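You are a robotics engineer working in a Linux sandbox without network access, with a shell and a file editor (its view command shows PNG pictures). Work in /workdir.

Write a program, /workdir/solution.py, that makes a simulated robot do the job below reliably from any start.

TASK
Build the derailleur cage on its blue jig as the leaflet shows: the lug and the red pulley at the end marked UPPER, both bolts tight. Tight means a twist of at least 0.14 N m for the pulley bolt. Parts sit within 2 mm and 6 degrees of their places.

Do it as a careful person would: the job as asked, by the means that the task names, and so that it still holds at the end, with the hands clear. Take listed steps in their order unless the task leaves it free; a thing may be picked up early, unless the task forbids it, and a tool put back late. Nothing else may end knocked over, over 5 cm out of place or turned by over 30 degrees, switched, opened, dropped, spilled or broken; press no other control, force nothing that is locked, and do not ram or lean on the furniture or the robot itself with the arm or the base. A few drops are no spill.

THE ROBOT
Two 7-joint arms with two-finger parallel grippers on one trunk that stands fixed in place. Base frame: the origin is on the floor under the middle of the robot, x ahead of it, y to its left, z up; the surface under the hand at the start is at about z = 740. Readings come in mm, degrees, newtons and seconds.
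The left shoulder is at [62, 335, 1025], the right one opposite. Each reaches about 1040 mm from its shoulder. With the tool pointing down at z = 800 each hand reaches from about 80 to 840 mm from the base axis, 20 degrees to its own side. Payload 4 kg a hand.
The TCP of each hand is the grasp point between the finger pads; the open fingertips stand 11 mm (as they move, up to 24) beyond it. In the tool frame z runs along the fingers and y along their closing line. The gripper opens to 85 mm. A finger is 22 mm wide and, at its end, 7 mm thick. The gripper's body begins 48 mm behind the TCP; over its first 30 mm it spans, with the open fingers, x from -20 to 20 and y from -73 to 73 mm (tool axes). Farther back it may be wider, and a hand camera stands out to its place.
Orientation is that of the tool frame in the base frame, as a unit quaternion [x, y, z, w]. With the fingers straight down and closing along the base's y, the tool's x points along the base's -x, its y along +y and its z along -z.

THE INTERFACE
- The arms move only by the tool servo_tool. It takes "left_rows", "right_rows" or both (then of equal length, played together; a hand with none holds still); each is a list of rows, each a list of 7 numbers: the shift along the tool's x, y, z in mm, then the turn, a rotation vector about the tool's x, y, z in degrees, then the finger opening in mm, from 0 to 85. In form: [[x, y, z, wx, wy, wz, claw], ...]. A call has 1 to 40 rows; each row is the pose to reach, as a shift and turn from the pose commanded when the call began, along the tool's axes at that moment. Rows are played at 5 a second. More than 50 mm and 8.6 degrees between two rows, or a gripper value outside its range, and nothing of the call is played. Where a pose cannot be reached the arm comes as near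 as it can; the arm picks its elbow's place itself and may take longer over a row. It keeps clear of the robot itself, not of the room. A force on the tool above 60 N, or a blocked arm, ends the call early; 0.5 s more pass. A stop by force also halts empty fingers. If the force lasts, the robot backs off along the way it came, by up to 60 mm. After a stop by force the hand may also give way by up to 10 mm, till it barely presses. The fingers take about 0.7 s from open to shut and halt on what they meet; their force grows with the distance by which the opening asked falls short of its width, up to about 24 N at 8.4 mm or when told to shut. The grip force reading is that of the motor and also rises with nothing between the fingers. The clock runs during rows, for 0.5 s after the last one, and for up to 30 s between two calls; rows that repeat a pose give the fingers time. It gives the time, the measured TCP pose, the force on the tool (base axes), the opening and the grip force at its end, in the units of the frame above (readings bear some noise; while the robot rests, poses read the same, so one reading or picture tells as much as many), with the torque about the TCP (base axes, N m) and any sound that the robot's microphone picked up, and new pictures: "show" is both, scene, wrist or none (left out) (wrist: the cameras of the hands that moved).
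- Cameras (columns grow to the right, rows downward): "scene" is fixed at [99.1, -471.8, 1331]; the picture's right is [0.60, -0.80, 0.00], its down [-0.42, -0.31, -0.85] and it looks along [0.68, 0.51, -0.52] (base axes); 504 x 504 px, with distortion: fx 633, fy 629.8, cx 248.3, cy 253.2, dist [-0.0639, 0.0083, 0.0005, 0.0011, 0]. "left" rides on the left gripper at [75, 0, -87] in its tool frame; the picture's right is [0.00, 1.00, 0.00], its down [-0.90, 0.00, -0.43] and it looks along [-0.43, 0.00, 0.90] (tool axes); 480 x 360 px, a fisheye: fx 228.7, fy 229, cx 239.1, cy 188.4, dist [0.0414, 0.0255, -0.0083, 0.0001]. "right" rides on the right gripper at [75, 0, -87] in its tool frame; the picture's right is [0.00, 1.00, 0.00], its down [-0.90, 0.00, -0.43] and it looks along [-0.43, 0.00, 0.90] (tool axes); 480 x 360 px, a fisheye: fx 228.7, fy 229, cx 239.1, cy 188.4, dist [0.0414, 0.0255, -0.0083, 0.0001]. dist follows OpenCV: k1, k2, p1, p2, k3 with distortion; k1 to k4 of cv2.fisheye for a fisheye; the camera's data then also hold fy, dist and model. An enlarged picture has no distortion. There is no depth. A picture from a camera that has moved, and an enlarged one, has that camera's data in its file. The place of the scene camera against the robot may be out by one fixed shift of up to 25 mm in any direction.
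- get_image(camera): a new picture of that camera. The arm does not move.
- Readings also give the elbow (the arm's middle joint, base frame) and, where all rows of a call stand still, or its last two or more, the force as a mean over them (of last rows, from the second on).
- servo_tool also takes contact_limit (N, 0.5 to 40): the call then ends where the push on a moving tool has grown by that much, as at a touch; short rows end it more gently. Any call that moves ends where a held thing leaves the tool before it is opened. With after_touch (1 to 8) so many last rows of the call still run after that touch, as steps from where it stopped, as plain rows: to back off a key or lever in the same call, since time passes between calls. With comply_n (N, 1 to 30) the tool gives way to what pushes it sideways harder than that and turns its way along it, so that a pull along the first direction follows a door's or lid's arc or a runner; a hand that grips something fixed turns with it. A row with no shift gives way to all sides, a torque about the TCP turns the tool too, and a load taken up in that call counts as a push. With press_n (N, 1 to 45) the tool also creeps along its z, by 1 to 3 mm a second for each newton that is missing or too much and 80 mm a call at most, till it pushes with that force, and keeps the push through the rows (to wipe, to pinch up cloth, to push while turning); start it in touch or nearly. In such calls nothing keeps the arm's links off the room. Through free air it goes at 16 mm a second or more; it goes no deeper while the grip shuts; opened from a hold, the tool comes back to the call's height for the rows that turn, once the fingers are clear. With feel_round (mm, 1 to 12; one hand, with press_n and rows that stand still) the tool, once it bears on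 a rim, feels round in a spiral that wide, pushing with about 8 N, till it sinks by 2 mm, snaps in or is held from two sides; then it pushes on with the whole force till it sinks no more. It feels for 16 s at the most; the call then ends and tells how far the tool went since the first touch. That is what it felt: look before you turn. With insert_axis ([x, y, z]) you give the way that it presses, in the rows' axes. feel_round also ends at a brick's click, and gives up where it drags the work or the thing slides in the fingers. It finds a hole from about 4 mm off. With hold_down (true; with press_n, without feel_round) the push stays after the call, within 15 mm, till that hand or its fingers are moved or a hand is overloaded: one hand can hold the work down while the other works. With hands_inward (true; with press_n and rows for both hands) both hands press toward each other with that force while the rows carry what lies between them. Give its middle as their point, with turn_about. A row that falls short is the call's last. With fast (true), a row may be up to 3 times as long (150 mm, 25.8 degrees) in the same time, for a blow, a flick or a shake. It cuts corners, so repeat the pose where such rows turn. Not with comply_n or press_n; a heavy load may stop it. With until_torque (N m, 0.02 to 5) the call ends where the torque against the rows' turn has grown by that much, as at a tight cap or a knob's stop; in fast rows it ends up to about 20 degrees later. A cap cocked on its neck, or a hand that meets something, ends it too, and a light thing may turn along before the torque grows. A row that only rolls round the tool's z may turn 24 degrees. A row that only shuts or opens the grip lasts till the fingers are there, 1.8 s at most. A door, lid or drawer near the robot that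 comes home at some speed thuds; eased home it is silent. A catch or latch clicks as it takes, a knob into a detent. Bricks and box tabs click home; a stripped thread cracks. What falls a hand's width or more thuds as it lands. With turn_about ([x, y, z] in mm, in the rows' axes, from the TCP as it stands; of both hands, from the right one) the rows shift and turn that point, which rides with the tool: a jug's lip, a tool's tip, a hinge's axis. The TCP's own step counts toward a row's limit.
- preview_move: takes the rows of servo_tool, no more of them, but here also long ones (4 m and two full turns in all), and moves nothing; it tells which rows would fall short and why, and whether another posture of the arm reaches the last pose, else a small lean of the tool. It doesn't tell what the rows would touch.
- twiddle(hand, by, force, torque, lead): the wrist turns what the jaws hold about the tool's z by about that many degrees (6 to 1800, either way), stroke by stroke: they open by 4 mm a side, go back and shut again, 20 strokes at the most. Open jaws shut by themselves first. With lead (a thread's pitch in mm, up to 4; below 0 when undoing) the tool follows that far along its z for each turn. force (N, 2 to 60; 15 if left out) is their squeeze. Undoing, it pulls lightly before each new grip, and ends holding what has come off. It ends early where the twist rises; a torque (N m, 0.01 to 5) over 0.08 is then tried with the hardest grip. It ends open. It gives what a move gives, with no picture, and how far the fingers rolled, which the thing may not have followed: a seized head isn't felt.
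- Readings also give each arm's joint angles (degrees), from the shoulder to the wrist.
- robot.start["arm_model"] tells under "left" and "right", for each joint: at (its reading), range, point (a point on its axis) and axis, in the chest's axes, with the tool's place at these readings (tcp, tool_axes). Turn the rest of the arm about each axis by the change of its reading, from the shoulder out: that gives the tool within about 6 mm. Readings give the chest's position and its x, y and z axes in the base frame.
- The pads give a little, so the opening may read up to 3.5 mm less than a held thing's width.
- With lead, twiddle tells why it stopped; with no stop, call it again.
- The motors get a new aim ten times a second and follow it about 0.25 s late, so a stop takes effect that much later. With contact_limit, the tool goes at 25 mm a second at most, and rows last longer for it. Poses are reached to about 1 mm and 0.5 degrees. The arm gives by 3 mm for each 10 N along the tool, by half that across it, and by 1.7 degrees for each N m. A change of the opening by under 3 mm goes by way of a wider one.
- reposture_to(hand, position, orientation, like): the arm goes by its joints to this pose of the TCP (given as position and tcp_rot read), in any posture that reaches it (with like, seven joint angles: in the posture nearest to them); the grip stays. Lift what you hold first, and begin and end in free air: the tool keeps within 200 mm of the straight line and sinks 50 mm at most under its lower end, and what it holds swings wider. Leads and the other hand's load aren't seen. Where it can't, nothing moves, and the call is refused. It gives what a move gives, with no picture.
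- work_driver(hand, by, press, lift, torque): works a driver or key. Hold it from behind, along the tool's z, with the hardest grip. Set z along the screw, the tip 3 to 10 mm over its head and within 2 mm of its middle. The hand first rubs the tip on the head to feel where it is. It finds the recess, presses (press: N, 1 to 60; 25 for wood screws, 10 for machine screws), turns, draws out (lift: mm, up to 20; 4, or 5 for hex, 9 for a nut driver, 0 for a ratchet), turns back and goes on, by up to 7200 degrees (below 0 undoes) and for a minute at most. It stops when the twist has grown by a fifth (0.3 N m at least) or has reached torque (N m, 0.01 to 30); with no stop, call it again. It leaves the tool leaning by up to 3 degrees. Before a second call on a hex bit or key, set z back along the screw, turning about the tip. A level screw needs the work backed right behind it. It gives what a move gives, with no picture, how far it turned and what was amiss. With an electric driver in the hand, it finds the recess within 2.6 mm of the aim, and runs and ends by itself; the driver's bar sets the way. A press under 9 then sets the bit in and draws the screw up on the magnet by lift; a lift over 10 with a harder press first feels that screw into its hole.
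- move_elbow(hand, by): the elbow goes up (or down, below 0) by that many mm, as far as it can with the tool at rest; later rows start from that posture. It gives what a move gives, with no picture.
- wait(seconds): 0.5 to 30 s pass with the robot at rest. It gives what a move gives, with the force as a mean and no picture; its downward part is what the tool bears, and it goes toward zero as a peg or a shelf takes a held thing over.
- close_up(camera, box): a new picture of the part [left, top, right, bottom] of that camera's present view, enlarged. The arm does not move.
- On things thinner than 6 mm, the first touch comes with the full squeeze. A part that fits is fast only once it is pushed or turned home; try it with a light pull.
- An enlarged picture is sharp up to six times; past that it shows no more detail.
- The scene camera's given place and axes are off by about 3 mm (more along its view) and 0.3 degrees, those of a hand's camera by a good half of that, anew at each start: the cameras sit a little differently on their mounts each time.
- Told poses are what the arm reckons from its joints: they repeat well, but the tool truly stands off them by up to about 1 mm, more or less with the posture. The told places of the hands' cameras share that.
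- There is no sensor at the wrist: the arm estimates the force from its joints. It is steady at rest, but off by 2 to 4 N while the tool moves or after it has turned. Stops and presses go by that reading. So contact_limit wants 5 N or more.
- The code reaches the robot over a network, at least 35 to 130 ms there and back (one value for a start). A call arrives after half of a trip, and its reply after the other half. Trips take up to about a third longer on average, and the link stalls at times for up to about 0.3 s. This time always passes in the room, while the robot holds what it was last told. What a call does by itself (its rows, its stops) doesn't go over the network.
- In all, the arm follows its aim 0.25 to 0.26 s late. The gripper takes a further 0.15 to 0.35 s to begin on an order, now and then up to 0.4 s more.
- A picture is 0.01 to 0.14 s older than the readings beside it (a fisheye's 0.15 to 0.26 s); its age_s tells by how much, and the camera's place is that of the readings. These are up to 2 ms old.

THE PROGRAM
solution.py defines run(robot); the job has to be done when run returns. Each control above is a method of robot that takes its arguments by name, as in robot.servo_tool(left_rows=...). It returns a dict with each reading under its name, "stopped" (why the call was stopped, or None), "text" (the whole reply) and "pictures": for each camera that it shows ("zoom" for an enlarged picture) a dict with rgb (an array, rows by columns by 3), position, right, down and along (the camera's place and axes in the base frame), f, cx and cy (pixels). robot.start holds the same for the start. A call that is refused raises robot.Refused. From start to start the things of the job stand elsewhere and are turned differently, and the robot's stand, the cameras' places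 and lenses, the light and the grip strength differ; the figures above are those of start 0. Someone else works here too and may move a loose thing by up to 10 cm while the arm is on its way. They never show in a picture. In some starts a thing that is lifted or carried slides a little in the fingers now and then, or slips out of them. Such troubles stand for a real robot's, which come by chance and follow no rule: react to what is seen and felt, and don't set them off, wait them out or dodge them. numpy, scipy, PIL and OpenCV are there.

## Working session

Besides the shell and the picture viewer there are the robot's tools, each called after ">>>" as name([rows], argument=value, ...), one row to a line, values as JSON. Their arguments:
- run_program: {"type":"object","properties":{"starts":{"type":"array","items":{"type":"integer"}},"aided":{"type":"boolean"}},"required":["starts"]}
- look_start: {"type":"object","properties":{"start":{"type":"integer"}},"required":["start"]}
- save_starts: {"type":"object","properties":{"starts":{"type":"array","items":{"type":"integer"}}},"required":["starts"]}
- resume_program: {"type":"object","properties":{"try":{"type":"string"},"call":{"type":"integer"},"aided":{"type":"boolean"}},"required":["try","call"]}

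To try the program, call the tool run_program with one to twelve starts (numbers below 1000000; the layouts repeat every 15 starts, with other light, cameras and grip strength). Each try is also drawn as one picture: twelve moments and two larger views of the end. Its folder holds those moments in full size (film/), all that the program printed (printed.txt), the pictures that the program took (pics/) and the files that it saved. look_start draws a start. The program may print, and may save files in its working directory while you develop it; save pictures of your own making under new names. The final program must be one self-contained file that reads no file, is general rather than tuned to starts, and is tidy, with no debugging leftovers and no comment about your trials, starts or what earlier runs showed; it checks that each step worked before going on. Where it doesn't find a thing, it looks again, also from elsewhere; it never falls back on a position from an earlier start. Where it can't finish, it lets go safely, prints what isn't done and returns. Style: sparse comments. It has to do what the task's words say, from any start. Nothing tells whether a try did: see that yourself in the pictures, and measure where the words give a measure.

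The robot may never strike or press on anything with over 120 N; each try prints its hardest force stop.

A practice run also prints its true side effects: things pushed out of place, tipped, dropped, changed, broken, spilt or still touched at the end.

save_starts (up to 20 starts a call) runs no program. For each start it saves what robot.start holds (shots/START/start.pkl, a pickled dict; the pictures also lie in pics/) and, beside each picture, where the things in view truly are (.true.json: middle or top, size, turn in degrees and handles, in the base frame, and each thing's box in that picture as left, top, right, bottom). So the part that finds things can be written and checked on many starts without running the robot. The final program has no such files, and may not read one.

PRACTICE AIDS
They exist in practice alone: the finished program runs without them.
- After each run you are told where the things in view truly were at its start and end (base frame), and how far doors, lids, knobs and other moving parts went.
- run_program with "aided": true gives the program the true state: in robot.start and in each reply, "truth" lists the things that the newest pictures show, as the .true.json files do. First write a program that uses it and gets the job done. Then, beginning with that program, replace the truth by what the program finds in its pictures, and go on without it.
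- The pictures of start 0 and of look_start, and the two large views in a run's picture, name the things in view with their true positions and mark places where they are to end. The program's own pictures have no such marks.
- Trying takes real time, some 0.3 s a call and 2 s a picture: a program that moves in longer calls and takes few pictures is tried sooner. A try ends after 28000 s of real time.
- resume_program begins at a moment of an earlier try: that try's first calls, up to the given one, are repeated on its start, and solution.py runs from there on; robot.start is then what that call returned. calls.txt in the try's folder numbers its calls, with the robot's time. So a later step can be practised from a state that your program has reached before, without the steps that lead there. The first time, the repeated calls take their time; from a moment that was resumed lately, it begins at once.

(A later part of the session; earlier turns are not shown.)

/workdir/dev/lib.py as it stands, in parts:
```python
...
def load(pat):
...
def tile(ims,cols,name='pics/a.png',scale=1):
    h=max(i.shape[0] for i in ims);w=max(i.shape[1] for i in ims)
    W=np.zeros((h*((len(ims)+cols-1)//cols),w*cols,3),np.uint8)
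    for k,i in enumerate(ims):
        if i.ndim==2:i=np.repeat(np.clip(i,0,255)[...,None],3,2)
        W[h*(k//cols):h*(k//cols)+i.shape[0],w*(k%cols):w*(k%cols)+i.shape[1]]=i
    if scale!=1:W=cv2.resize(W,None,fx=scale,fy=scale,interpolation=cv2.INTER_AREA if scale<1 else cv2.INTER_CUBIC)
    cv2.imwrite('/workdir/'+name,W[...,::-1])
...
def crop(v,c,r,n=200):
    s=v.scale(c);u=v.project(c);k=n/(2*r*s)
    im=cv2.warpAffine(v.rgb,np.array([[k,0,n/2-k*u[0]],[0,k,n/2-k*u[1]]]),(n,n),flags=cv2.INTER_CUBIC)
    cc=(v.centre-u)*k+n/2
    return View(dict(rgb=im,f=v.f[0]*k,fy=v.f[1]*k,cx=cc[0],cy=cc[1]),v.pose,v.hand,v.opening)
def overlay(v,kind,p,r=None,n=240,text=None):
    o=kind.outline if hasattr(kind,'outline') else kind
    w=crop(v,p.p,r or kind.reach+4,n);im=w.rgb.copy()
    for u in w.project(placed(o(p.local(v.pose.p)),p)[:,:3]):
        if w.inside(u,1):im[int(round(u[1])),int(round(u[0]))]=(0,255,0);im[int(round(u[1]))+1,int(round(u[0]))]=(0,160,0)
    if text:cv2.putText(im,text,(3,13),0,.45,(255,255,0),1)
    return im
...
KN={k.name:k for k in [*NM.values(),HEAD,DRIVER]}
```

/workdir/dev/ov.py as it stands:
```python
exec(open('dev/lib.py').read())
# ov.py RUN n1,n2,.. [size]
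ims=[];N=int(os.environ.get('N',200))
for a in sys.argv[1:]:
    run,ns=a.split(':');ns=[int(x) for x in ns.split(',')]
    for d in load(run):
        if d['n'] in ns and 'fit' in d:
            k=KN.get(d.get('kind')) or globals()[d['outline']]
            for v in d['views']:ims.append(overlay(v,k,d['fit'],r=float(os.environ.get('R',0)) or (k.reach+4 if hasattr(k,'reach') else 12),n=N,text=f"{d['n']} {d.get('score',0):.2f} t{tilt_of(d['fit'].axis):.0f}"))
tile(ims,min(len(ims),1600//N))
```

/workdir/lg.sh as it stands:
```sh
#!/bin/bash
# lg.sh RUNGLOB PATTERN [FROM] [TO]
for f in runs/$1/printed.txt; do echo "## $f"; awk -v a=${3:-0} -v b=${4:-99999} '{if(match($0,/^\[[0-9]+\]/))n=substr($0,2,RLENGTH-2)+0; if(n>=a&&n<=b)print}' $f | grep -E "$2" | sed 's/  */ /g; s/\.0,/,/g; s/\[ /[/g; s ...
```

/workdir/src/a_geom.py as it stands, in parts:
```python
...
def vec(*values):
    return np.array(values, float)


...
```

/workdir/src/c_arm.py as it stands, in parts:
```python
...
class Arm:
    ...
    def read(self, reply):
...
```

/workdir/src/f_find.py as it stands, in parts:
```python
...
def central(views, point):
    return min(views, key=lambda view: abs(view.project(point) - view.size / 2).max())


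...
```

View /workdir/pics/a.png

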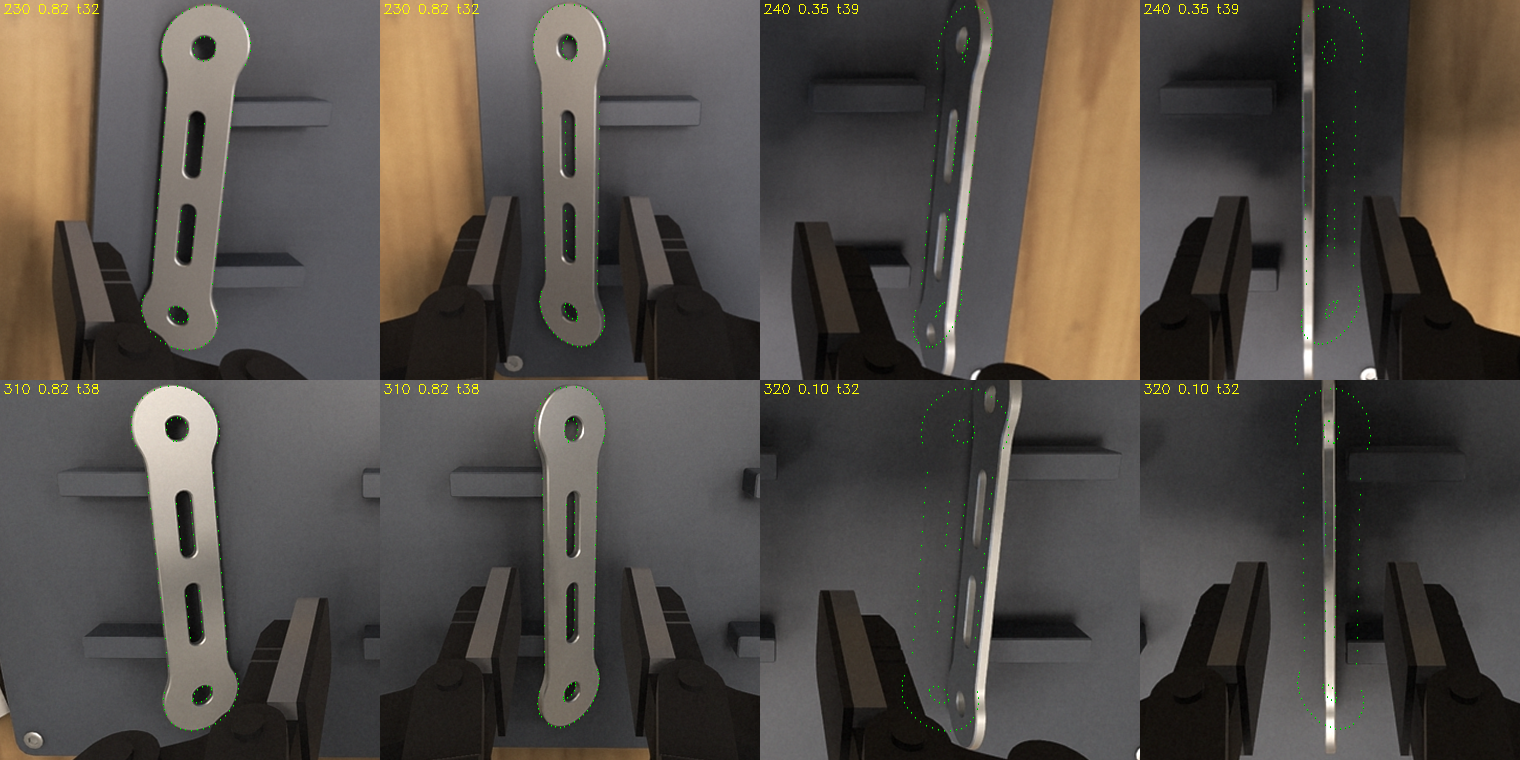

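```bash
cd /workdir; W=170 ./lg.sh '035_start6' 'plan|pre|grip|Setb|inspect' 205 226; W=170 ./lg.sh '035_start6' 'seen' 226 300 | head; W=170 ./lg.sh '035_start13' 'plan|pre|grip|Setb' 195 306; N=260 R=22 python3 dev/ov.py 035_start6:213,214,215,225 035_start13:200,201,202,203,204,210,211,212,213,214,215,216,217,218,219,220,221,222
```

```text
## runs/035_start6/printed.txt
[211] inspect dust shield [0.37 0.43 1.14] 0.0 0.76
[211] plan dust shield [579.33 -271.8 755.71] True 3.94 right pick(91 11) drop(-90 -35) local[7.5 -0. -1. ] open 28 False
[215] inspect dust shield [-0.78 -1.04 -0.01] 45.72 0.59
[215] T pre dust shield [579 -273 756.0] err [-0.5 0.2 -0.3] tilt 46 47 yaw -95 -96.0
[215] plan dust shield [578.55 -272.84 755.7 ] True 3.9 right pick(91 10) drop(-90 -35) local[7.5 0. -1. ] open 28 False
[218] gripped 2.3 [4.7 -0.6 2.7] [3.78 -1.55 3.09] [7.94 0.15 23.18]
Setback: the fingers missed the dust shield.
[220] plan dust shield [578.55 -272.84 755.7 ] True 4.04 right pick(-89 12) drop(-60 58) local[-9.2 -0. -2.4] open 28 False
[225] inspect dust shield [3.97 0.48 1.76] 65.73 0.17
Setback: the dust shield is not where it was seen.
## runs/035_start6/printed.txt
[270] seen dust shield [814.61 -97.99 749.33] 63.6 -0.48 0.29
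[270] seen dust shield [613.15 40.38 744.93] 24.72 -28.51 0.22
[270] seen dust shield [616.65 -58.88 744.12] 47.67 -3.88 0.26
[292] seen dust shield [581.15 -271.11 757.58] 67.95 176.83 0.27
[292] seen dust shield [616.71 -58.35 747.87] 46.83 -29.94 0.24
[292] seen dust shield [620.61 -64.01 739.18] 44.41 0.12 0.27
[292] seen dust shield [613.12 -80.54 753.58] 44.21 -28.87 0.16
## runs/035_start13/printed.txt
[199] plan dust shield [626.37 -125.73 760.85] True 1.56 right pick(30 15) drop(30 15) local[-4. -0. -1.] open 28 False
[203] T pre dust shield [626 -124 761.0] err [-0.1 -0.9 -0.1] tilt 0 0 yaw 0 -88.0
[203] plan dust shield [625.9 -124.92 760.85] True 1.49 right pick(30 15) drop(30 15) local[-4. 0. -1.] open 28 False
[206] gripped 0.0 [-1.9 1.4 8. ] [0.5 1.22 4.5 ] [-3.64 0.64 23.4 ]
Setback: the fingers missed the dust shield.
[208] plan dust shield [626.46 -163.84 760.85] True 1.51 right pick(30 15) drop(30 15) local[-4. 0. -1.] open 28 False
[212] T pre dust shield [626 -162 761.0] err [-0.3 -0.9 -0.1] tilt 0 0 yaw 0 -86.0
[212] plan dust shield [625.67 -162.88 760.85] True 1.51 right pick(30 15) drop(30 15) local[-4. -0. -1.] open 28 False
[215] gripped 0.0 [-2.4 -0.2 5.1] [0.53 0.27 3. ] [-3.82 0.17 23.25]
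Setback: the fingers missed the dust shield.
[217] plan dust shield [625.9 -124.92 760.85] True 1.64 left pick(-45 10) drop(-15 10) local[-4. 0. -1.6] open 28 False
[222] T pre dust shield [624 -125 763.0] err [0. -0.6 2.7] tilt 30 27 yaw -151 -105.0
[222] plan dust shield [624.01 -125.57 765.65] True 1.56 left pick(-150 -29) drop(-15 0) local[0. 0. -2.8] open 28 False
[226] T pre dust shield [624 -125 763.0] err [0.8 -1.3 1.8] tilt 24 27 yaw -152 -105.0
[226] plan dust shield [624.85 -126.27 764.77] True 2.08 left pick(-30 10) drop(-15 5) local[-0. -0. -1.8] open 28 False
[230] T pre dust shield [624 -125 763.0] err [-0.3 -1.1 2.6] tilt 29 27 yaw -150 -105.0
[230] plan dust shield [623.68 -126.13 765.61] True 1.47 left pick(-150 -29) drop(-15 0) local[0. 0. -2.8] open 28 False
Setback: the dust shield looks different from each side.
[230] plan dust shield [625.67 -162.88 760.85] True 1.29 left pick(-45 10) drop(-15 10) local[-4. -0. -1.6] open 28 False
[234] T pre dust shield [627 -161 761.0] err [-0.7 -0.5 -0.1] tilt 0 0 yaw 0 -81.0
[234] plan dust shield [626.26 -161.45 760.85] True 0.99 left pick(-45 10) drop(-15 10) local[-4. -0. -1.6] open 28 False
[237] gripped 19.4 [0.8 -1.7 -1.2] [-0.14 0.13 0.48] [-3.56 -0.11 21.97]
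[250] plan dust shield [623.68 -126.13 765.61] True 1.62 left pick(-150 -24) drop(-30 5) local[-4. 0. -2.2] open 28 False
[254] T pre dust shield [624 -125 763.0] err [-0.2 -1.8 1.4] tilt 22 27 yaw -151 -105.0
[254] plan dust shield [623.84 -126.81 764.44] True 1.88 left pick(-122 -15) drop(-30 5) local[-4. 0. -2.2] open 28 False
[258] T pre dust shield [624 -125 763.0] err [0.7 -0.1 2. ] tilt 25 27 yaw -115 -105.0
[258] plan dust shield [624.71 -125.1 764.96] True 1.61 left pick(-148 -20) drop(-30 5) local[-4. 0. -2.2] open 28 False
[262] T pre dust shield [624 -125 763.0] err [-0.2 -1.1 1.7] tilt 23 27 yaw -154 -105.0
[262] plan dust shield [623.79 -126.08 764.72] True 2.21 right pick(58 28) drop(30 5) local[-0. -0. -1.8] open 28 False
Setback: the dust shield looks different from each side.
[262] plan dust shield [623.79 -126.08 764.72] True 2.21 right pick(58 28) drop(30 5) local[-0. -0. -1.8] open 28 False
[267] T pre dust shield [624 -125 763.0] err [-0.1 -1. 3.2] tilt 34 27 yaw -152 -105.0
[267] plan dust shield [623.94 -125.97 766.23] True 2.19 left pick(-137 -28) drop(-30 5) local[-4. -0. -2.2] open 28 False
[272] T pre dust shield [624 -125 763.0] err [-0.3 -1.1 1.3] tilt 21 27 yaw -119 -105.0
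[272] plan dust shield [623.66 -126.1 764.34] True 2.13 right pick(60 31) drop(30 10) local[-4. -0. -1.6] open 28 False
[277] T pre dust shield [624 -125 763.0] err [0.1 -1.1 -0.1] tilt 33 27 yaw -152 -105.0
[277] plan dust shield [624.06 -126.1 762.87] True 2.17 left pick(-137 -28) drop(-30 5) local[-4. -0. -2.2] open 28 False
Setback: the dust shield looks different from each side.
[277] plan dust shield [624.06 -126.1 762.87] True 2.17 left pick(-137 -28) drop(-30 5) local[-4. -0. -2.2] open 28 False
[282] T pre dust shield [624 -125 763.0] err [-0.9 -1.1 1.3] tilt 20 27 yaw -148 -105.0
[282] plan dust shield [623.12 -126.11 764.27] True 1.56 left pick(2 25) drop(-30 5) local[-4. 0. -2.2] open 28 False
[286] T pre dust shield [624 -125 763.0] err [0.1 -1.5 2.7] tilt 30 27 yaw -152 -105.0
[286] plan dust shield [624.13 -126.54 765.75] True 1.93 left pick(-123 -18) drop(-30 10) local[-4. -0. -1.6] open 28 False
[290] T pre dust shield [624 -125 763.0] err [0.7 -0.4 1.8] tilt 24 27 yaw -116 -105.0
[290] plan dust shield [624.69 -125.37 764.78] True 1.64 left pick(-120 -16) drop(-30 5) local[-4. 0. -2.2] open 28 False
[293] gripped 19.4 [-0.7 0.2 0.3] [0.46 0.13 -0.36] [-3.93 0.25 21.65]
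[306] plan inner plate [720.93 265.05 757.93] False 0.91 left pick(-90 10) drop(-45 10) local[0. 0. -6.] open 28 False
```

View /workdir/pics/a.png

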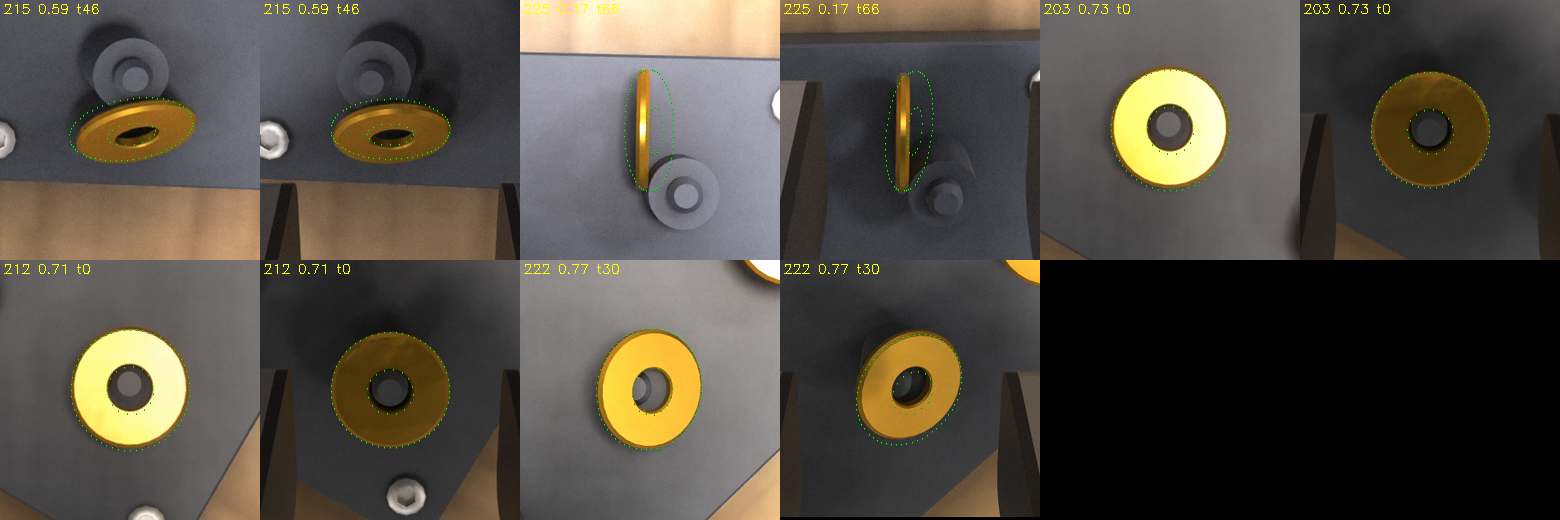

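```bash
cd /workdir; W=150 ./lg.sh '035_start4' 'plan|pre|grip|Setb|hand|lower|seated' 205 470 | uniq -f1 | cut -c1-150 | awk '{k=$1; if($2=="plan"){p=$0; next} if(p!=""&&$2=="gripped"){print p}; print}' | grep -v "T pre" | head -90
```

```text
## runs/035_start4/printed.txt
[208] gripped 19.6 [-1.6 0. 4.2] [-0.75 0.78 -0.88] [8.55 -0.01 24.43]
[213] in hand [7.79 0.14 24.56] [-0.76 0.14 0.13] 0.29 0.8
[213] T hand dust shield [639 -17 798.0] err [0.5 0.2 -0.8] tilt 0 1 yaw -105 164.0
[215] lowered 0 [0.23 0.22 11.96] (9 13.35 9.4) [-1.9 -1.9 3.7] 19.6
[218] in hand [7.46 0.21 24.62] [-0.33 0.07 0.06] 0.27 0.72
[218] T hand dust shield [640 -16 795.0] err [-0.4 -0.5 -1.1] tilt 0 3 yaw -105 164.0
[220] lowered 1 [0.31 0.43 12.16] (9 13.35 9.4) [-2.1 -2.3 4.9] 19.6
[221] stopped in row 1 (right hand): the held thing left the tool; the commanded pose is now the measured one
[223] lowered 2 [0.66 -0.46 9.16] (9 13.35 9.4) [1.4 0.1 0.4] 16.8
[229] T seated dust shield [641 -14 788.0] err [0.9 -0.2 0. ] tilt 27 26 yaw -6 168.0
Setback: the dust shield at LOWER does not sit right.
[233] plan dust shield [641.09 -14.44 786.77] True 0.84 right pick(45 0) drop(30 0) local[-0. -0. -2.8] open 28 False
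[236] gripped 19.6 [-0.1 0.9 2.8] [0.41 0.24 0.2 ] [-0.37 -0.09 21.93]
[241] in hand [-0.71 0. 21.93] [-0.34 0. -0.01] 29.81 0.8
[241] T hand dust shield [639 -16 798.0] err [-0.1 -0.9 -1.2] tilt 30 25 yaw -19 153.0
Setback: the dust shield has turned in the fingers.
Setback: the dust shield is not where it was seen.
[321] plan dust shield [518.53 72.87 740.85] True 2.17 right pick(45 10) drop(30 10) local[-9.2 -0. -0.1] open 28 True
[325] gripped 19.2 [-2.3 -1.7 4.8] [0.65 0.31 -0.18] [-9.16 -0.61 24.33]
[326] stopped in row 4 (right hand): the held thing left the tool; the commanded pose is now the measured one
Setback: the dust shield is no longer in the fingers.
[353] plan dust shield [517.46 74.71 740.85] True 2.19 left pick(-30 10) drop(-30 10) local[-9.2 0. -0.1] open 28 True
[357] gripped 19.6 [1.2 -0.4 4.9] [0.84 -0.29 -0.68] [-9.61 -0.01 24.35]
[358] stopped in row 3 (left hand): the held thing left the tool; the commanded pose is now the measured one
Setback: the dust shield is no longer in the fingers.
[385] plan dust shield [517.54 74.71 740.85] True 2.19 left pick(-30 10) drop(-30 10) local[-9.2 0. -0.1] open 28 True
[389] gripped 19.6 [0. 1.1 5.2] [0.97 0.41 -0.68] [-9.51 -0.15 23.86]
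[390] stopped in row 4 (left hand): the held thing left the tool; the commanded pose is now the measured one
Setback: the dust shield is no longer in the fingers.
Setback: the dust shield lies where the fingers cannot take it.
[444] plan dust shield [517.47 74.83 740.85] True 2.19 left pick(-30 10) drop(-30 10) local[-9.2 0. -0.1] open 28 True
[448] gripped 19.6 [0. 0.3 7.6] [-0.16 -1.51 -0.58] [-9.16 0.94 24.54]
[453] in hand [-9.64 0.1 24.45] [-0.49 0.1 -0.09] 0.3 0.74
[453] T hand dust shield [639 -15 798.0] err [-0.6 0.5 -1. ] tilt 0 1 yaw 0 157.0
[455] lowered 0 [-0.3 -0.46 9.45] (9 13.35 9.4) [-1.2 1.1 0.6] 19.6
[461] T seated dust shield [639 -16 785.0] err [0.2 0.6 0.3] tilt 0 0 yaw 0 157.0
[465] plan inner plate [687.8 216.1 761.5] True 0.93 left pick(-94 5) drop(-90 5) local[-0. 0. -3.1] open 28 False
[468] gripped 20.0 [-0.5 0.5 1.1] [0.56 0.24 0.2 ] [0.19 -0.45 21.5 ]
```

```bash
cd /workdir; cat > pl.sh <<'EOF'
#!/bin/bash
# pl.sh RUN from to
W=${W:-140} ./lg.sh "$1" 'plan|pre|grip|Setb|hand|lower|seated' $2 $3 | awk '{if($2=="plan"){p=$0; next} if($3=="pre"){q=$0; next} if(p!=""&&$2=="gripped"){print q; print p}; print}' | sed 's/; the commanded.*//'
EOF
chmod +x pl.sh; ./pl.sh 035_start8 195 300 | head -40
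```

```text
## runs/035_start8/printed.txt
[199] in hand [-8.09 0.01 22.22] [-1.02 0.01 -0.27] 0.44 0.7
[199] T hand dust shield [689 77 797.0] err [-0.5 -0.1 0.1] tilt 0 1 yaw 0 -90.0
[201] lowered 0 [0.4 0.3 9.46] (9 13.35 9.4) [-1. -0.5 1.4] 19.7
[207] T seated dust shield [689 77 785.0] err [-0.2 0.3 -0.4] tilt 0 0 yaw 0 -90.0
Setback: the dust shield lies where the fingers cannot take it.
[233] T pre dust shield [643 -132 749.0] err [-0.5 0. -0.1] tilt 0 0 yaw 0 -91.0
[233] plan dust shield [642.48 -132. 748.85] True 2.38 right pick(45 10) drop(30 10) local[-9.2 0. -0.1] open 28 True
[237] gripped 20.1 [0.1 0.2 2.8] [0. 1.37 -0.58] [-9.32 0.37 23.68]
[238] stopped in row 4 (right hand): the held thing left the tool
Setback: the dust shield is no longer in the fingers.
[265] T pre dust shield [642 -133 749.0] err [-0.8 0.1 -0.1] tilt 0 0 yaw 0 -93.0
[265] plan dust shield [641.16 -132.87 748.85] True 2.38 right pick(45 10) drop(30 10) local[-9.2 0. -0.1] open 28 True
[269] gripped 19.7 [-0.7 0.6 5.9] [0.92 0.74 -0.68] [-9.03 -0.06 23.95]
[274] in hand [-8.92 -0.1 23.97] [0.11 -0.1 0.02] 0.29 0.73
[274] T hand dust shield [688 -15 797.0] err [-0.2 0.8 -0.6] tilt 0 2 yaw -15 -114.0
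[276] lowered 0 [0.29 -0.57 9.16] (9 13.35 9.4) [-0.3 -0.8 1.5] 19.7
[282] T seated dust shield [688 -15 785.0] err [-0.5 0.5 -0.2] tilt 0 0 yaw 0 -114.0
[287] T pre inner plate [743 215 761.0] err [-0.5 0.8 0.5] tilt 0 0 yaw 90 -90.0
[287] plan inner plate [742.51 215.76 761.5 ] True 1.16 left pick(-90 5) drop(-90 5) local[-0. 0. -3.1] open 28 False
[290] gripped 20.1 [0.8 0.8 0.4] [0.19 -0.42 -0.6 ] [-0.28 -0. 20.65]
[296] in hand [-0.09 -0.01 20.66] [0.19 -0.01 0.01] 0.15 0.84
[296] T hand inner plate [687 31 797.0] err [-0. 0.2 0.3] tilt 0 0 yaw 90 -90.0
[298] lowered 0 [0.1 -0.02 11.51] (11.4 14 10.6) [0.8 -1. 1.9] 20.1
```

```bash
cd /workdir; cat dev/e16.py; for r in runs/03[234]_*; do echo $r; grep -vE "^\.|servo_tool|calib|seen|found|inspect" $r/printed.txt | sed 's/  */ /g' | cut -c1-120 | head -24; done | head -120
```

```text
def run(robot):
    robot=Counted(robot)
    A=Arm(robot,'right');L=Arm(robot,'left');L.move(Pose((400,360,1000),tool_axes(0)))
    def sh(near):
        robot.get_image(camera='right')
        t=min((t for t in robot.truth if t['name']=='dust shield'),key=lambda t:gap(t['centre'],near));return vec(*t['centre']),t['tilt']
    p=max((vec(*t['centre']) for t in robot.truth if t['name']=='dust shield' and t['centre'][2]>759),key=lambda p:p[1])
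    def at(p,h,lean=0,off=0,yaw=30):T=tool_axes(yaw,lean);return Pose(at_height(p,740+h)-T@vec(off,0,24.4),T)
    A.move(at(p,120,yaw=90),at(p,40,yaw=90),claw=30);A.move(at(p,18.5,yaw=90),step=5);A.grip(0,0);A.shift(50*EZ,step=8)
    q=p+(-90,0,0);A.move(at(q,60),at(q,20));A.move(at(q,1),step=3);A.grip(28,28);A.shift(30*EZ)
    S=(25,22,18.7,18.7);home=q.copy()
    V=[[(15,-9.5,4,(16,16)),(15,-9.5,4,S),(5,-9.5,3,S+(15,)),(15,-8,4,S+(15,))],
       [(0,-3,.8,S),(10,-9,3,(24,20.8,17.5,17.5)),(25,-9.5,4,(24,20.8,17.5,17.5)),(-15,9.5,4,(24,20.8,17.5,17.5))]][int(p[0]>600)]
    for lean,off,press,claws in V:
      out=[]
      for rep in range(5):
        q,t=sh(q);A.move(at(q,15,lean,off),at(q,7,lean,off),claw=28,settle=1)
        A.move(at(q,-6,lean,off),step=1,contact_limit=7,pressing=True)
        A.shift(-press*EZ,pressing=True)
        z=A.pose.p[2]
        A.grip(*claws);o=[round(A.pose.p[2]-z,1),A.opening];A.shift(25*EZ,step=5);o.append(A.opening)
        A.move(at(home,90,lean,off),at(home,25,lean,off));o.append(A.opening);q,t=sh(q);ok=q[2]>745
        out.append(' '.join(map(str,o))+(f' OK{t}' if ok else ' --'))
        if ok:A.move(at(home,1.5,lean,off),step=4);A.grip(28,28);A.shift(20*EZ);q=home
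      print(lean,off,press,claws,' | '.join(out))
    quiet()
runs/032_start1
0 0 1.5 0 touch -0.2 aim 0.0 F 3.7 rise 2.0 [0.0, 0.0] [437. -98. 741.] 0
0 0 3 0 touch -0.4 aim -0.0 F 6.9 rise 2.2 [0.0, 0.0] [436. -99. 741.] 0
0 0 5 0 touch -0.1 aim -0.0 F 10.3 rise 2.2 [0.0, 0.0] [436. -98. 741.] 0
0 0 0 0 touch -0.2 aim 0.0 F 0.9 rise 1.9 [0.0, 0.0] [436. -99. 741.] 0
0 0 1.5 16 touch -0.1 aim -0.0 F 2.2 rise 2.1 [15.6, 16.1] [436. -99. 741.] 0
0 0 0 16 touch -0.3 aim 0.0 F -0.6 rise 2.1 [16.5, 16.1] [435. -98. 741.] 0
0 0 3 16 touch -0.2 aim -0.0 F 6.0 rise 2.0 [16.7, 15.6] [435. -98. 741.] 0
0 0 -0.8 16 touch -0.2 aim -0.0 F 0.7 rise 1.2 [16.1, 15.6] [435. -98. 741.] 0
5 -7 1.5 16 touch -0.1 aim -0.0 F 4.6 rise 1.7 [16.5, 15.6] [434. -98. 741.] 0
5 -7 3 0 touch -0.2 aim 0.0 F 6.5 rise 1.8 [0.0, 0.0] [433. -98. 741.] 0
10 -7 2 16 touch -0.4 aim -0.0 F 4.2 rise 1.1 [18.7, 16.1] [433. -97. 741.] 0
0 -7 2 16 touch -0.2 aim -0.0 F 5.3 rise 1.7 [17.6, 16.1] [433. -96. 741.] 0
0 0 2 14 touch -0.3 aim -0.0 F 5.6 rise 2.6 [13.6, 13.6] [433. -97. 741.] 0
0 0 2 17.5 touch -0.2 aim 0.0 F 5.8 rise 1.9 [16.7, 18.0, 0.0] [433. -97. 741.] 0
3 0 2 16 touch -0.3 aim 0.0 F 3.5 rise 1.6 [16.1, 15.6] [434. -98. 741.] 0
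runs/033_start1
10 -11 1.5 16 touch -0.4 aim 0.0 F 5.1 rise 0.5 [19.6, 19.6, 19.6] [437. -99. 754.] 1
20 -11 1.5 16 touch -0.4 aim -0.0 F 2.8 rise 0.4 [20.0, 14.3] [436. -99. 741.] 0
35 -10.5 1.5 16 touch -0.4 aim 0.0 F 3.8 rise 0.5 [14.7, 16.1] [440. -96. 741.] 0
45 -10.5 1.5 16 touch 6.4 aim 0.0 F -0.1 rise 0.0 [16.1, 16.1] [440. -96. 741.] 0
10 -11 1.5 0 touch -0.6 aim 0.0 F 2.0 rise 0.5 [19.1, 0.0] [ 404. -117. 741.] 0
20 -11 1.5 0 touch -0.7 aim -0.0 F 3.7 rise 0.5 [19.6, 19.6] [ 404. -117. 754.] 0
35 -10.5 1.5 0 touch 8.1 aim 0.0 F -0.8 rise -0.1 [0.0, 0.0] [ 404. -117. 741.] 0
45 -10.5 1.5 0 touch 30.0 aim 0.0 F 0.1 rise 0.0 [0.0, 0.0] [ 404. -117. 741.] 0
20 -9.5 4 16 touch -0.6 aim -0.0 F 9.6 rise 0.5 [19.6, 19.6, 19.6] [ 404. -117. 752.] 0
35 -9.5 6 16 touch 8.4 aim 0.0 F -2.6 rise -0.5 [16.1, 16.5] [ 404. -117. 741.] 0
58 -10 2 16 touch 31.3 aim 0.0 F -0.3 rise -0.1 [16.1, 16.5] [ 404. -117. 741.] 0
runs/033_start7
0 0 0 25 touch -0.4 aim 0.0 F 0.8 rise 0.5 [20.0, 20.0, 0.0] [ 487. -100. 741.] 0
0 0 1.5 25 touch -0.3 aim 0.0 F 2.5 rise 0.3 [19.5, 18.9, 0.0] [ 486. -102. 741.] 0
0 0 5 25 touch -0.4 aim -0.0 F 7.4 rise 0.3 [20.0, 18.4, 0.0] [ 484. -102. 741.] 0
0 0 10 16 touch -0.5 aim 0.0 F 19.4 rise 1.9 [17.6, 15.7] [ 484. -103. 741.] 0
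0 0 14 0 touch -0.3 aim 0.0 F 27.5 rise 2.2 [0.0, 0.0] [ 483. -103. 741.] 0
20 -10 1.5 25 touch -0.5 aim 0.0 F 3.4 rise 0.4 [19.5, 19.5, 0.0] [ 485. -108. 741.] 0
20 -10 5 25 touch -0.4 aim -0.0 F 10.9 rise 0.4 [19.5, 19.5, 19.5] [ 487. -112. 750.] 0
40 -10 1.5 25 touch -0.5 aim -0.0 F 3.3 rise -0.2 [32.0, 18.9, 0.0] [ 498. -109. 741.] 0
40 -10 8 25 touch -0.5 aim 0.0 F 15.3 rise 0.4 [20.3, 19.5, 0.0] [ 500. -108. 741.] 0
0 -10 2 25 touch -0.4 aim -0.0 F 4.1 rise 0.4 [19.5, 19.5, 19.5] [ 500. -109. 754.] 6
0 0 2 26 touch -0.5 aim -0.0 F 4.7 rise 0.6 [19.5, 19.5, 0.0] [ 498. -108. 741.] 0
runs/034_start12
0 -3 0.8 (25, 22, 18.7, 18.7) 0.7 19.9 18.5 18.5 -- | 0.7 19.9 18.1 18.1 -- | 1.5 18.5 18.1 18.1 -- | 0.4 21.6 18.9 18.9
10 -9 3 (24, 20.8, 17.5, 17.5) 0.4 19.5 19.5 19.5 OK0 | 0.6 19.5 19.5 19.5 OK0 | 0.6 19.5 19.5 19.5 OK1 | 0.6 19.5 19.5 
25 -9.5 4 (24, 20.8, 17.5, 17.5) 0.5 19.5 19.5 19.5 OK1 | 0.5 19.5 19.5 19.5 OK0 | 0.4 19.5 19.5 19.5 OK0 | 0.4 19.5 19.
-15 9.5 4 (24, 20.8, 17.5, 17.5) 0.5 19.1 19.1 19.1 OK0 | 0.7 19.5 19.5 19.5 OK0 | 0.5 19.1 19.1 19.1 OK1 | 0.6 19.1 19.
runs/034_start7
15 -9.5 4 (16, 16) 0.4 20.0 20.0 15.2 -- | 0.7 19.5 19.5 19.5 OK0 | 0.4 19.5 19.5 19.5 OK1 | 0.5 19.5 19.5 19.5 OK0 | 0.
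15 -9.5 4 (25, 22, 18.7, 18.7) 0.4 19.5 19.5 19.5 OK0 | 0.4 19.5 19.5 19.5 OK0 | 0.5 19.5 19.5 19.5 OK1 | 0.5 19.5 19.5 
5 -9.5 3 (25, 22, 18.7, 18.7, 15) 0.7 19.5 19.5 19.5 OK0 | 0.5 19.5 19.5 19.5 OK0 | 1.9 14.7 14.4 14.4 -- | 2.0 14.7 14.
15 -8 4 (25, 22, 18.7, 18.7, 15) 0.6 19.2 19.2 19.2 OK0 | 0.5 19.5 19.5 19.5 OK0 | 0.2 19.5 19.2 19.2 OK0 | 0.8 19.5 19.
```

```bash
cd /workdir; W=120 ./pl.sh 035_start9 130 340 | grep -v "in hand" | awk '$2=="lowered"{printf "%s %s %s %s|", $1,$4,$5,$6; l=1; next} {if(l)print ""; l=0; print}' | head -60
```

```text
## runs/035_start9/printed.txt
[130] [-1.28 -1.01 7.72]|
[136] T seated bush [687 -24 781.0] err [1.5 0.4 1.7] tilt 0 0 yaw 0 -79.0
[140] T pre bush [660 -295 762.0] err [1.7 0.2 0.5] tilt 0 0 yaw 0 -90.0
[140] plan bush [661.73 -294.82 762.5 ] True 0.42 right pick(30 5) drop(15 5) local[-0. -0. -3.1] open 20 False
[143] gripped 12.0 [1.9 -0.2 -0.3] [-0. -0.14 -0.06] [0.07 -0.23 21.49]
[148] T hand bush [689 -116 799.0] err [0.6 -0.3 -0.1] tilt 0 0 yaw -15 -105.0
[150] stopped in row 8 (right hand): touch
[150] [0.6 -0.26 15.|
[153] T hand bush [689 -115 795.0] err [1. -0.6 0.5] tilt 0 0 yaw -15 -105.0
[155] [-0.27 -0.04 7.21]|
[161] T seated bush [689 -116 781.0] err [1.5 0.4 2.2] tilt 0 0 yaw 0 -105.0
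[165] T pre red pulley [708 -215 762.0] err [1.4 0.2 0.5] tilt 0 0 yaw 16 -90.0
[165] plan red pulley [709.45 -214.84 762.5 ] True 0.34 right pick(8 10) drop(49 10) local[-0. -0. -6.] open 57.0 False
[168] gripped 48.8 [0.1 -0.7 -1.5] [0.1 -0.47 0.55] [-0.05 -0.52 15.53]
[173] T hand red pulley [687 -24 798.0] err [1.3 0.1 0.9] tilt 2 1 yaw 57 -49.0
[175] [0.41 0.29 6.48]|
[181] T seated red pulley [688 -23 781.0] err [1.5 0. 3.3] tilt 0 0 yaw 24 -49.0
Setback: the red pulley at UPPER does not sit right.
[185] T pre red pulley [688 -23 781.0] err [1.1 0.1 3.1] tilt 0 0 yaw 25 -49.0
[185] plan red pulley [689.12 -22.93 784.11] True 0.48 right pick(49 15) drop(49 15) local[0. 0. -5.3] open 57.0 False
[188] gripped 48.8 [-0.5 -0.7 1. ] [0.5 0.07 -0.51] [-0.22 -0.47 15.37]
[193] T hand red pulley [688 -24 795.0] err [1.6 0.9 3.2] tilt 1 0 yaw 24 -49.0
[195] [0.93 0.24 9.05]|
[198] T hand red pulley [688 -24 792.0] err [1.2 0.3 3.2] tilt 0 1 yaw 24 -49.0
[200] [0.71 0.13 8.74]|
[203] stopped in row 7 (right hand): touch
[203] [0.85 0.9 8.83]|
[206] stopped in row 7 (right hand): touch
[206] [-0.79 -0.57 8.74]|[209] [0.4 1.06 8.73]|[212] [0.59 -0.71 8.73]|[215] [-0.3 -0.04 9.03]|
[218] T hand red pulley [687 -25 792.0] err [2. 0.9 3.2] tilt 0 1 yaw 24 -49.0
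[220] stopped in row 6 (right hand): touch
[220] [1.37 -0.68 13.82]|
[223] stopped in row 7 (right hand): touch
[223] [1.57 1.92 13.22]|
[226] stopped in row 6 (right hand): touch
[226] [-0.63 -1.1 13.75]|
[229] stopped in row 6 (right hand): touch
[229] [0.9 3.03 13.73]|
[232] stopped in row 7 (right hand): touch
[232] [0.04 -2.31 14.16]|
[235] stopped in row 6 (right hand): touch
[235] [1.53 0.63 11.82]|
[238] T hand red pulley [687 -25 793.0] err [2. 1.1 3.1] tilt 3 4 yaw 24 -49.0
[240] stopped in row 5 (right hand): touch
[240] [-2.34 -0.43 14.11]|
[243] stopped in row 7 (right hand): touch
[243] [-0.57 2.61 13.84]|
[246] stopped in row 7 (right hand): touch
[246] [0.95 -2.52 13.93]|
[249] stopped in row 7 (right hand): touch
[249] [2.53 -0.68 13.76]|
[252] stopped in row 7 (right hand): touch
[252] [-2.16 0.51 13.84]|
[255] stopped in row 6 (right hand): touch
[255] [-1.74 1.48 13.59]|
[258] T hand red pulley [687 -24 792.0] err [1.9 0.5 3.5] tilt 1 1 yaw 25 -49.0
[260] stopped in row 7 (right hand): touch
[260] [2.53 -1.39 13.96]|
Setback: the red pulley at UPPER does not go on.
```

```bash
cd /workdir; for r in runs/035_*; do echo $r $(grep calibration $r/printed.txt | sed 's/  */ /g; s/\[[0-9]*\] calibration//'); grep -E "T (seated|head|final)" $r/printed.txt | sed 's/  */ /g; s/\[ /[/g' | awk '{for(i=1;i<=NF;i++)if($i=="err")printf "%s%s ", substr($4,1,2), $(i+3)}' | tr -d ']'; echo; done
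```

```text
runs/035_start0 left 0.99 [-0.86 0.7 0.83] [-0.05 0.05 -0.03] right 0.96 [ 0.33 -1.49 1.89] [-0.05 -0.07 0.05]
ou0.5 du-0.3 du0. bu1.4 bu0.9 re1.7 pu1.6 du-0. du-1.1 in0.2 bo1.3 bo-2.9 bo-1.6 
runs/035_start11 left 0.98 [-0.52 -0.55 -2.32] [-0. 0.07 0.08] right 0.95 [ 0.41 0.36 -0.86] [-0.14 -0.03 0.02]
ou1. du-0.8 du-0.1 bu1.5 bu0.7 re1.8 pu1.6 du-0.2 du0.6 in0.2 bo-1.4 bo-1.4 bo-0.6 bo0.2 bo0.7 bo0.1 in1. 
runs/035_start13 left 1.0 [1.62 0.17 0.83] [-0.1 0.05 0.06] right 0.97 [-0.89 -0.57 0.05] [-0.11 -0.02 0.03]
ou0.3 du0.9 du-0.3 bu0.7 bu0.1 re1.1 pu0.8 du-0.1 du-0.3 
runs/035_start2 left 0.98 [ 0.54 0.28 -0.33] [ 0.06 0.06 -0.07] right 0.96 [-0.46 0.29 -0.25] [0.02 0.01 0.12]
ou0.4 du1.1 du0.5 bu1.5 bu1. re1.7 pu-0.3 du0.5 du1. 
runs/035_start4 left 0.97 [ 1.6 1.47 -1.79] [-0.23 0.07 0.19] right 0.94 [ 1.26 -0.28 -2.23] [-0.08 0.02 -0.01]
ou0.5 du-0.9 du0.7 bu1.4 bu1.1 re1.8 pu1.3 du0.6 du0. du0.3 in0.6 bo0.9 bo-0.1 bo-1.8 bo1.1 bo0.1 bo0.3 in0.9 
runs/035_start6 left 0.93 [ 0.95 -0.79 2.86] [-0.02 0.08 -0.04] right 0.93 [ 2.11 0.8 -0.95] [0.03 0. 0.07]
ou-0.1 du-1.2 du-1. bu0.4 bu1.6 re1.3 pu1.3 du0.6 
runs/035_start8 left 0.97 [-0.75 -1.24 0.45] [-0.04 -0. -0.07] right 0.94 [-0.38 0.93 -0.56] [0.04 0.02 0. ]
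ou-0. du0.4 du0.3 bu1.2 bu1.1 re1.9 pu1.4 du-0.4 du-0.2 in0.6 bo0.8 bo-0.6 bo-1. bo1. bo-0.1 bo0.5 in-0.4 
runs/035_start9 left 0.91 [ 2.76 -2.15 -5.18] [ 0.01 0.02 -0.12] right 0.98 [ 0.62 0.67 -1.1 ] [ 0.12 -0.04 -0.09]
ou1.5 du1.8 du0.5 bu1.7 bu2.2 re3.3 re2.6 re3.1 re2.2 pu2.5 du1. du0.2 in1.1 bo1.2 bo1.7 bo0.7 bo29.9 
```

```bash
cd /workdir; W=130 ./pl.sh 035_start9 490 580 | grep -v "in hand" | head -44; W=130 ./pl.sh 035_start0 300 420; W=130 ./lg.sh 035_start0 'seen|found' 330 400 | head -20
```

```text
## runs/035_start9/printed.txt
[498] T pre bolt [758 -219 755.0] err [1.3 0.5 0.5] tilt 0 0 yaw 0 -91.0
[498] plan bolt [759.35 -218.51 760. ] True 0.6 right pick(15 10) drop(15 10) local[4. 0. -5.] open 16 False
[501] gripped 15.6 [-1.5 -0.4 7.9] [0.54 0.41 3.31] [2.74 0.23 22.74]
Setback: the fingers missed the bolt.
[509] stopped in row 7 (right hand): touch
[510] stopped in row 2 (right hand): touch
[507] T pre bolt [758 -219 755.0] err [0.7 -0.2 0.5] tilt 0 0 yaw 0 -91.0
[507] plan bolt [758.75 -219.15 760. ] True 0.56 right pick(30 25) drop(15 25) local[0. 0. -4.6] open 16 False
[510] gripped 15.6 [0.2 0.6 -1. ] [0.27 -0.32 5.18] [-2.32 -0.54 24.65]
Setback: the fingers missed the bolt.
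[516] T pre bolt [758 -219 755.0] err [0.5 -0.3 0.5] tilt 0 0 yaw 0 -91.0
[516] plan bolt [758.54 -219.28 760. ] True 0.66 right pick(-30 20) drop(15 20) local[4. -0. -3.9] open 16 False
[519] gripped 15.2 [-5.6 -1. 12.2] [0.53 0.76 4.24] [2.38 1.05 24.63]
Setback: the fingers missed the bolt.
[525] T pre bolt [758 -219 755.0] err [0.8 0.5 0.5] tilt 0 0 yaw 0 -91.0
[525] plan bolt [758.81 -218.48 760. ] True 0.91 right pick(45 5) drop(15 5) local[0. 0. -5.] open 16 False
[528] gripped 15.2 [-3.7 0.8 9.5] [0.4 0.29 3.6 ] [-0.81 -0.12 23.12]
Setback: the fingers missed the bolt.
[534] T pre bolt [758 -219 755.0] err [0.8 0.1 0.5] tilt 0 0 yaw 0 -91.0
[534] plan bolt [758.77 -218.91 760. ] True 1.62 right pick(-15 5) drop(15 5) local[4. 0. -5.] open 12 False
[537] gripped 11.2 [-6. -1.4 9. ] [0.23 0.14 3.25] [3.59 0.17 22.79]
Setback: the fingers missed the bolt.
[545] stopped in row 7 (right hand): touch
[543] T pre bolt [758 -219 755.0] err [0.7 0.4 0.5] tilt 0 0 yaw 0 -91.0
[543] plan bolt [758.68 -218.65 760. ] True 1.37 right pick(-45 5) drop(15 5) local[-0. 0. -5.] open 12 False
[546] gripped 11.2 [-2.5 -1.3 5.6] [0.23 0.24 4.1 ] [-0.46 0.41 23.66]
Setback: the fingers missed the bolt.
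[552] T pre bolt [758 -219 755.0] err [0.7 -0.2 0.5] tilt 0 0 yaw 0 -91.0
[552] plan bolt [758.67 -219.17 760. ] True 1.46 right pick(15 10) drop(15 10) local[4. 0. -5.] open 16 False
[555] gripped 15.6 [-3.5 -1.6 9.5] [0.51 -0.43 3.41] [2.91 -0.57 22.89]
Setback: the fingers missed the bolt.
[561] T pre bolt [758 -219 755.0] err [0.5 -0.2 0.5] tilt 0 0 yaw 0 -91.0
[561] plan bolt [758.45 -219.17 760. ] True 1.27 right pick(0 25) drop(15 25) local[4. 0. -2.7] open 12 False
[564] gripped 8.0 [0. 0.9 0.9] [0.41 -0.13 0.08] [3.75 -0.17 21.79]
[569] T hand bolt [687 -115 806.0] err [0.2 -0.4 -2.7] tilt 0 1 yaw 15 -76.0
[571] lowered 0 [0.39 0.1 22.3 ] (20.5 24.5 20.3) [-0.5 -0.5 3.8] 8.0
[577] T seated bolt [659 -117 751.0] err [29.8 0.9 29.9] tilt 0 78 yaw 0 -73.0
Setback: the bolt at LOWER does not sit right.
Setback: the bolt lies where the fingers cannot take it.
## runs/035_start0/printed.txt
[301] T pre bolt [791 -205 755.0] err [-0.7 0.8 0.5] tilt 180 180 yaw 0 -70.0
[301] plan bolt [790.27 -204.19 751. ] False 2.94 left pick(-39 38) drop(45 -20) local[-9.2 -0. -2.1] open 16 False
[304] gripped 8.0 [1.3 -1.4 0.6] [0.37 0.33 0.2 ] [-8.78 0.36 22.43]
## runs/035_start0/printed.txt
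[332] seen bolt [689.12 10.15 746.84] 18.95 179.94 0.34
[332] seen bolt [664.16 -60.33 775.19] 154.04 -149.19 0.31
[332] seen bolt [710.29 76.45 743. ] 180.0 0.0 0.2
[332] seen bolt [541.85 -14.1 744.48] 79.49 -139.25 0.39
[332] seen bolt [699.39 -72.6 757.97] 149.75 -148.26 0.3
[332] seen bolt [687.79 -74.21 767.74] 153.78 -120.59 0.3
[332] seen bolt [700.62 78.25 722.63] 126.19 -147.21 0.12
[332] seen bolt [664.01 33.98 787.37] 149.81 120.07 0.21
[332] seen bolt [738.75 -78.68 732.72] 91.12 -10.89 0.26
[332] seen bolt [679.05 -67.65 785.86] 180.0 0.0 0.2
[332] seen bolt [702.97 -79.45 745.83] 0.0 -0.0 0.22
[332] seen bolt [687.92 39.58 755.5 ] 151.27 119.4 0.27
[332] seen bolt [671.69 18.53 775.75] 132.73 179.88 0.33
[332] seen bolt [688.22 39.29 755.12] 149.18 120.83 0.26
[354] seen bolt [542.13 -15.05 744.26] 84.62 -163.26 0.43
[354] seen bolt [719.86 -86.51 750.42] 154.45 -151.26 0.23
[354] seen bolt [689.09 74.64 735.99] 119.33 -118.57 0.11
[354] seen bolt [682.67 26.27 758.8 ] 123.71 -178.03 0.19
[354] seen bolt [677.55 31.54 768.32] 124.59 -150.09 0.29
```

```bash
cd /workdir; cat > dev/t9.py <<'EOF'
exec(open('dev/lib.py').read())
ims=[]
for d in load('035_start9'):
    if d['n'] in (498,569,577) and 'fit' in d:
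        for v in d['views']: ims.append(overlay(v,KN[d['kind']],d['fit'],r=22,n=260,text=f"{d['n']} {d['score']:.2f}"))
    if d['tag']=='survey' and 577<d['n']<610:
        for st in d['stations']:
            p=vec(659,-117,751);ims.append(crop(central(st[1:],p),p,22,260).rgb)
for d in load('035_start0'):
    if d['tag']=='survey' and d['n'] in (332,354):
        for st in d['stations']:
            p=vec(546,-13,743);ims.append(crop(central(st[1:],p),p,22,260).rgb)
tile(ims,6)
EOF
python3 dev/t9.py
```

```text
(no output)
```

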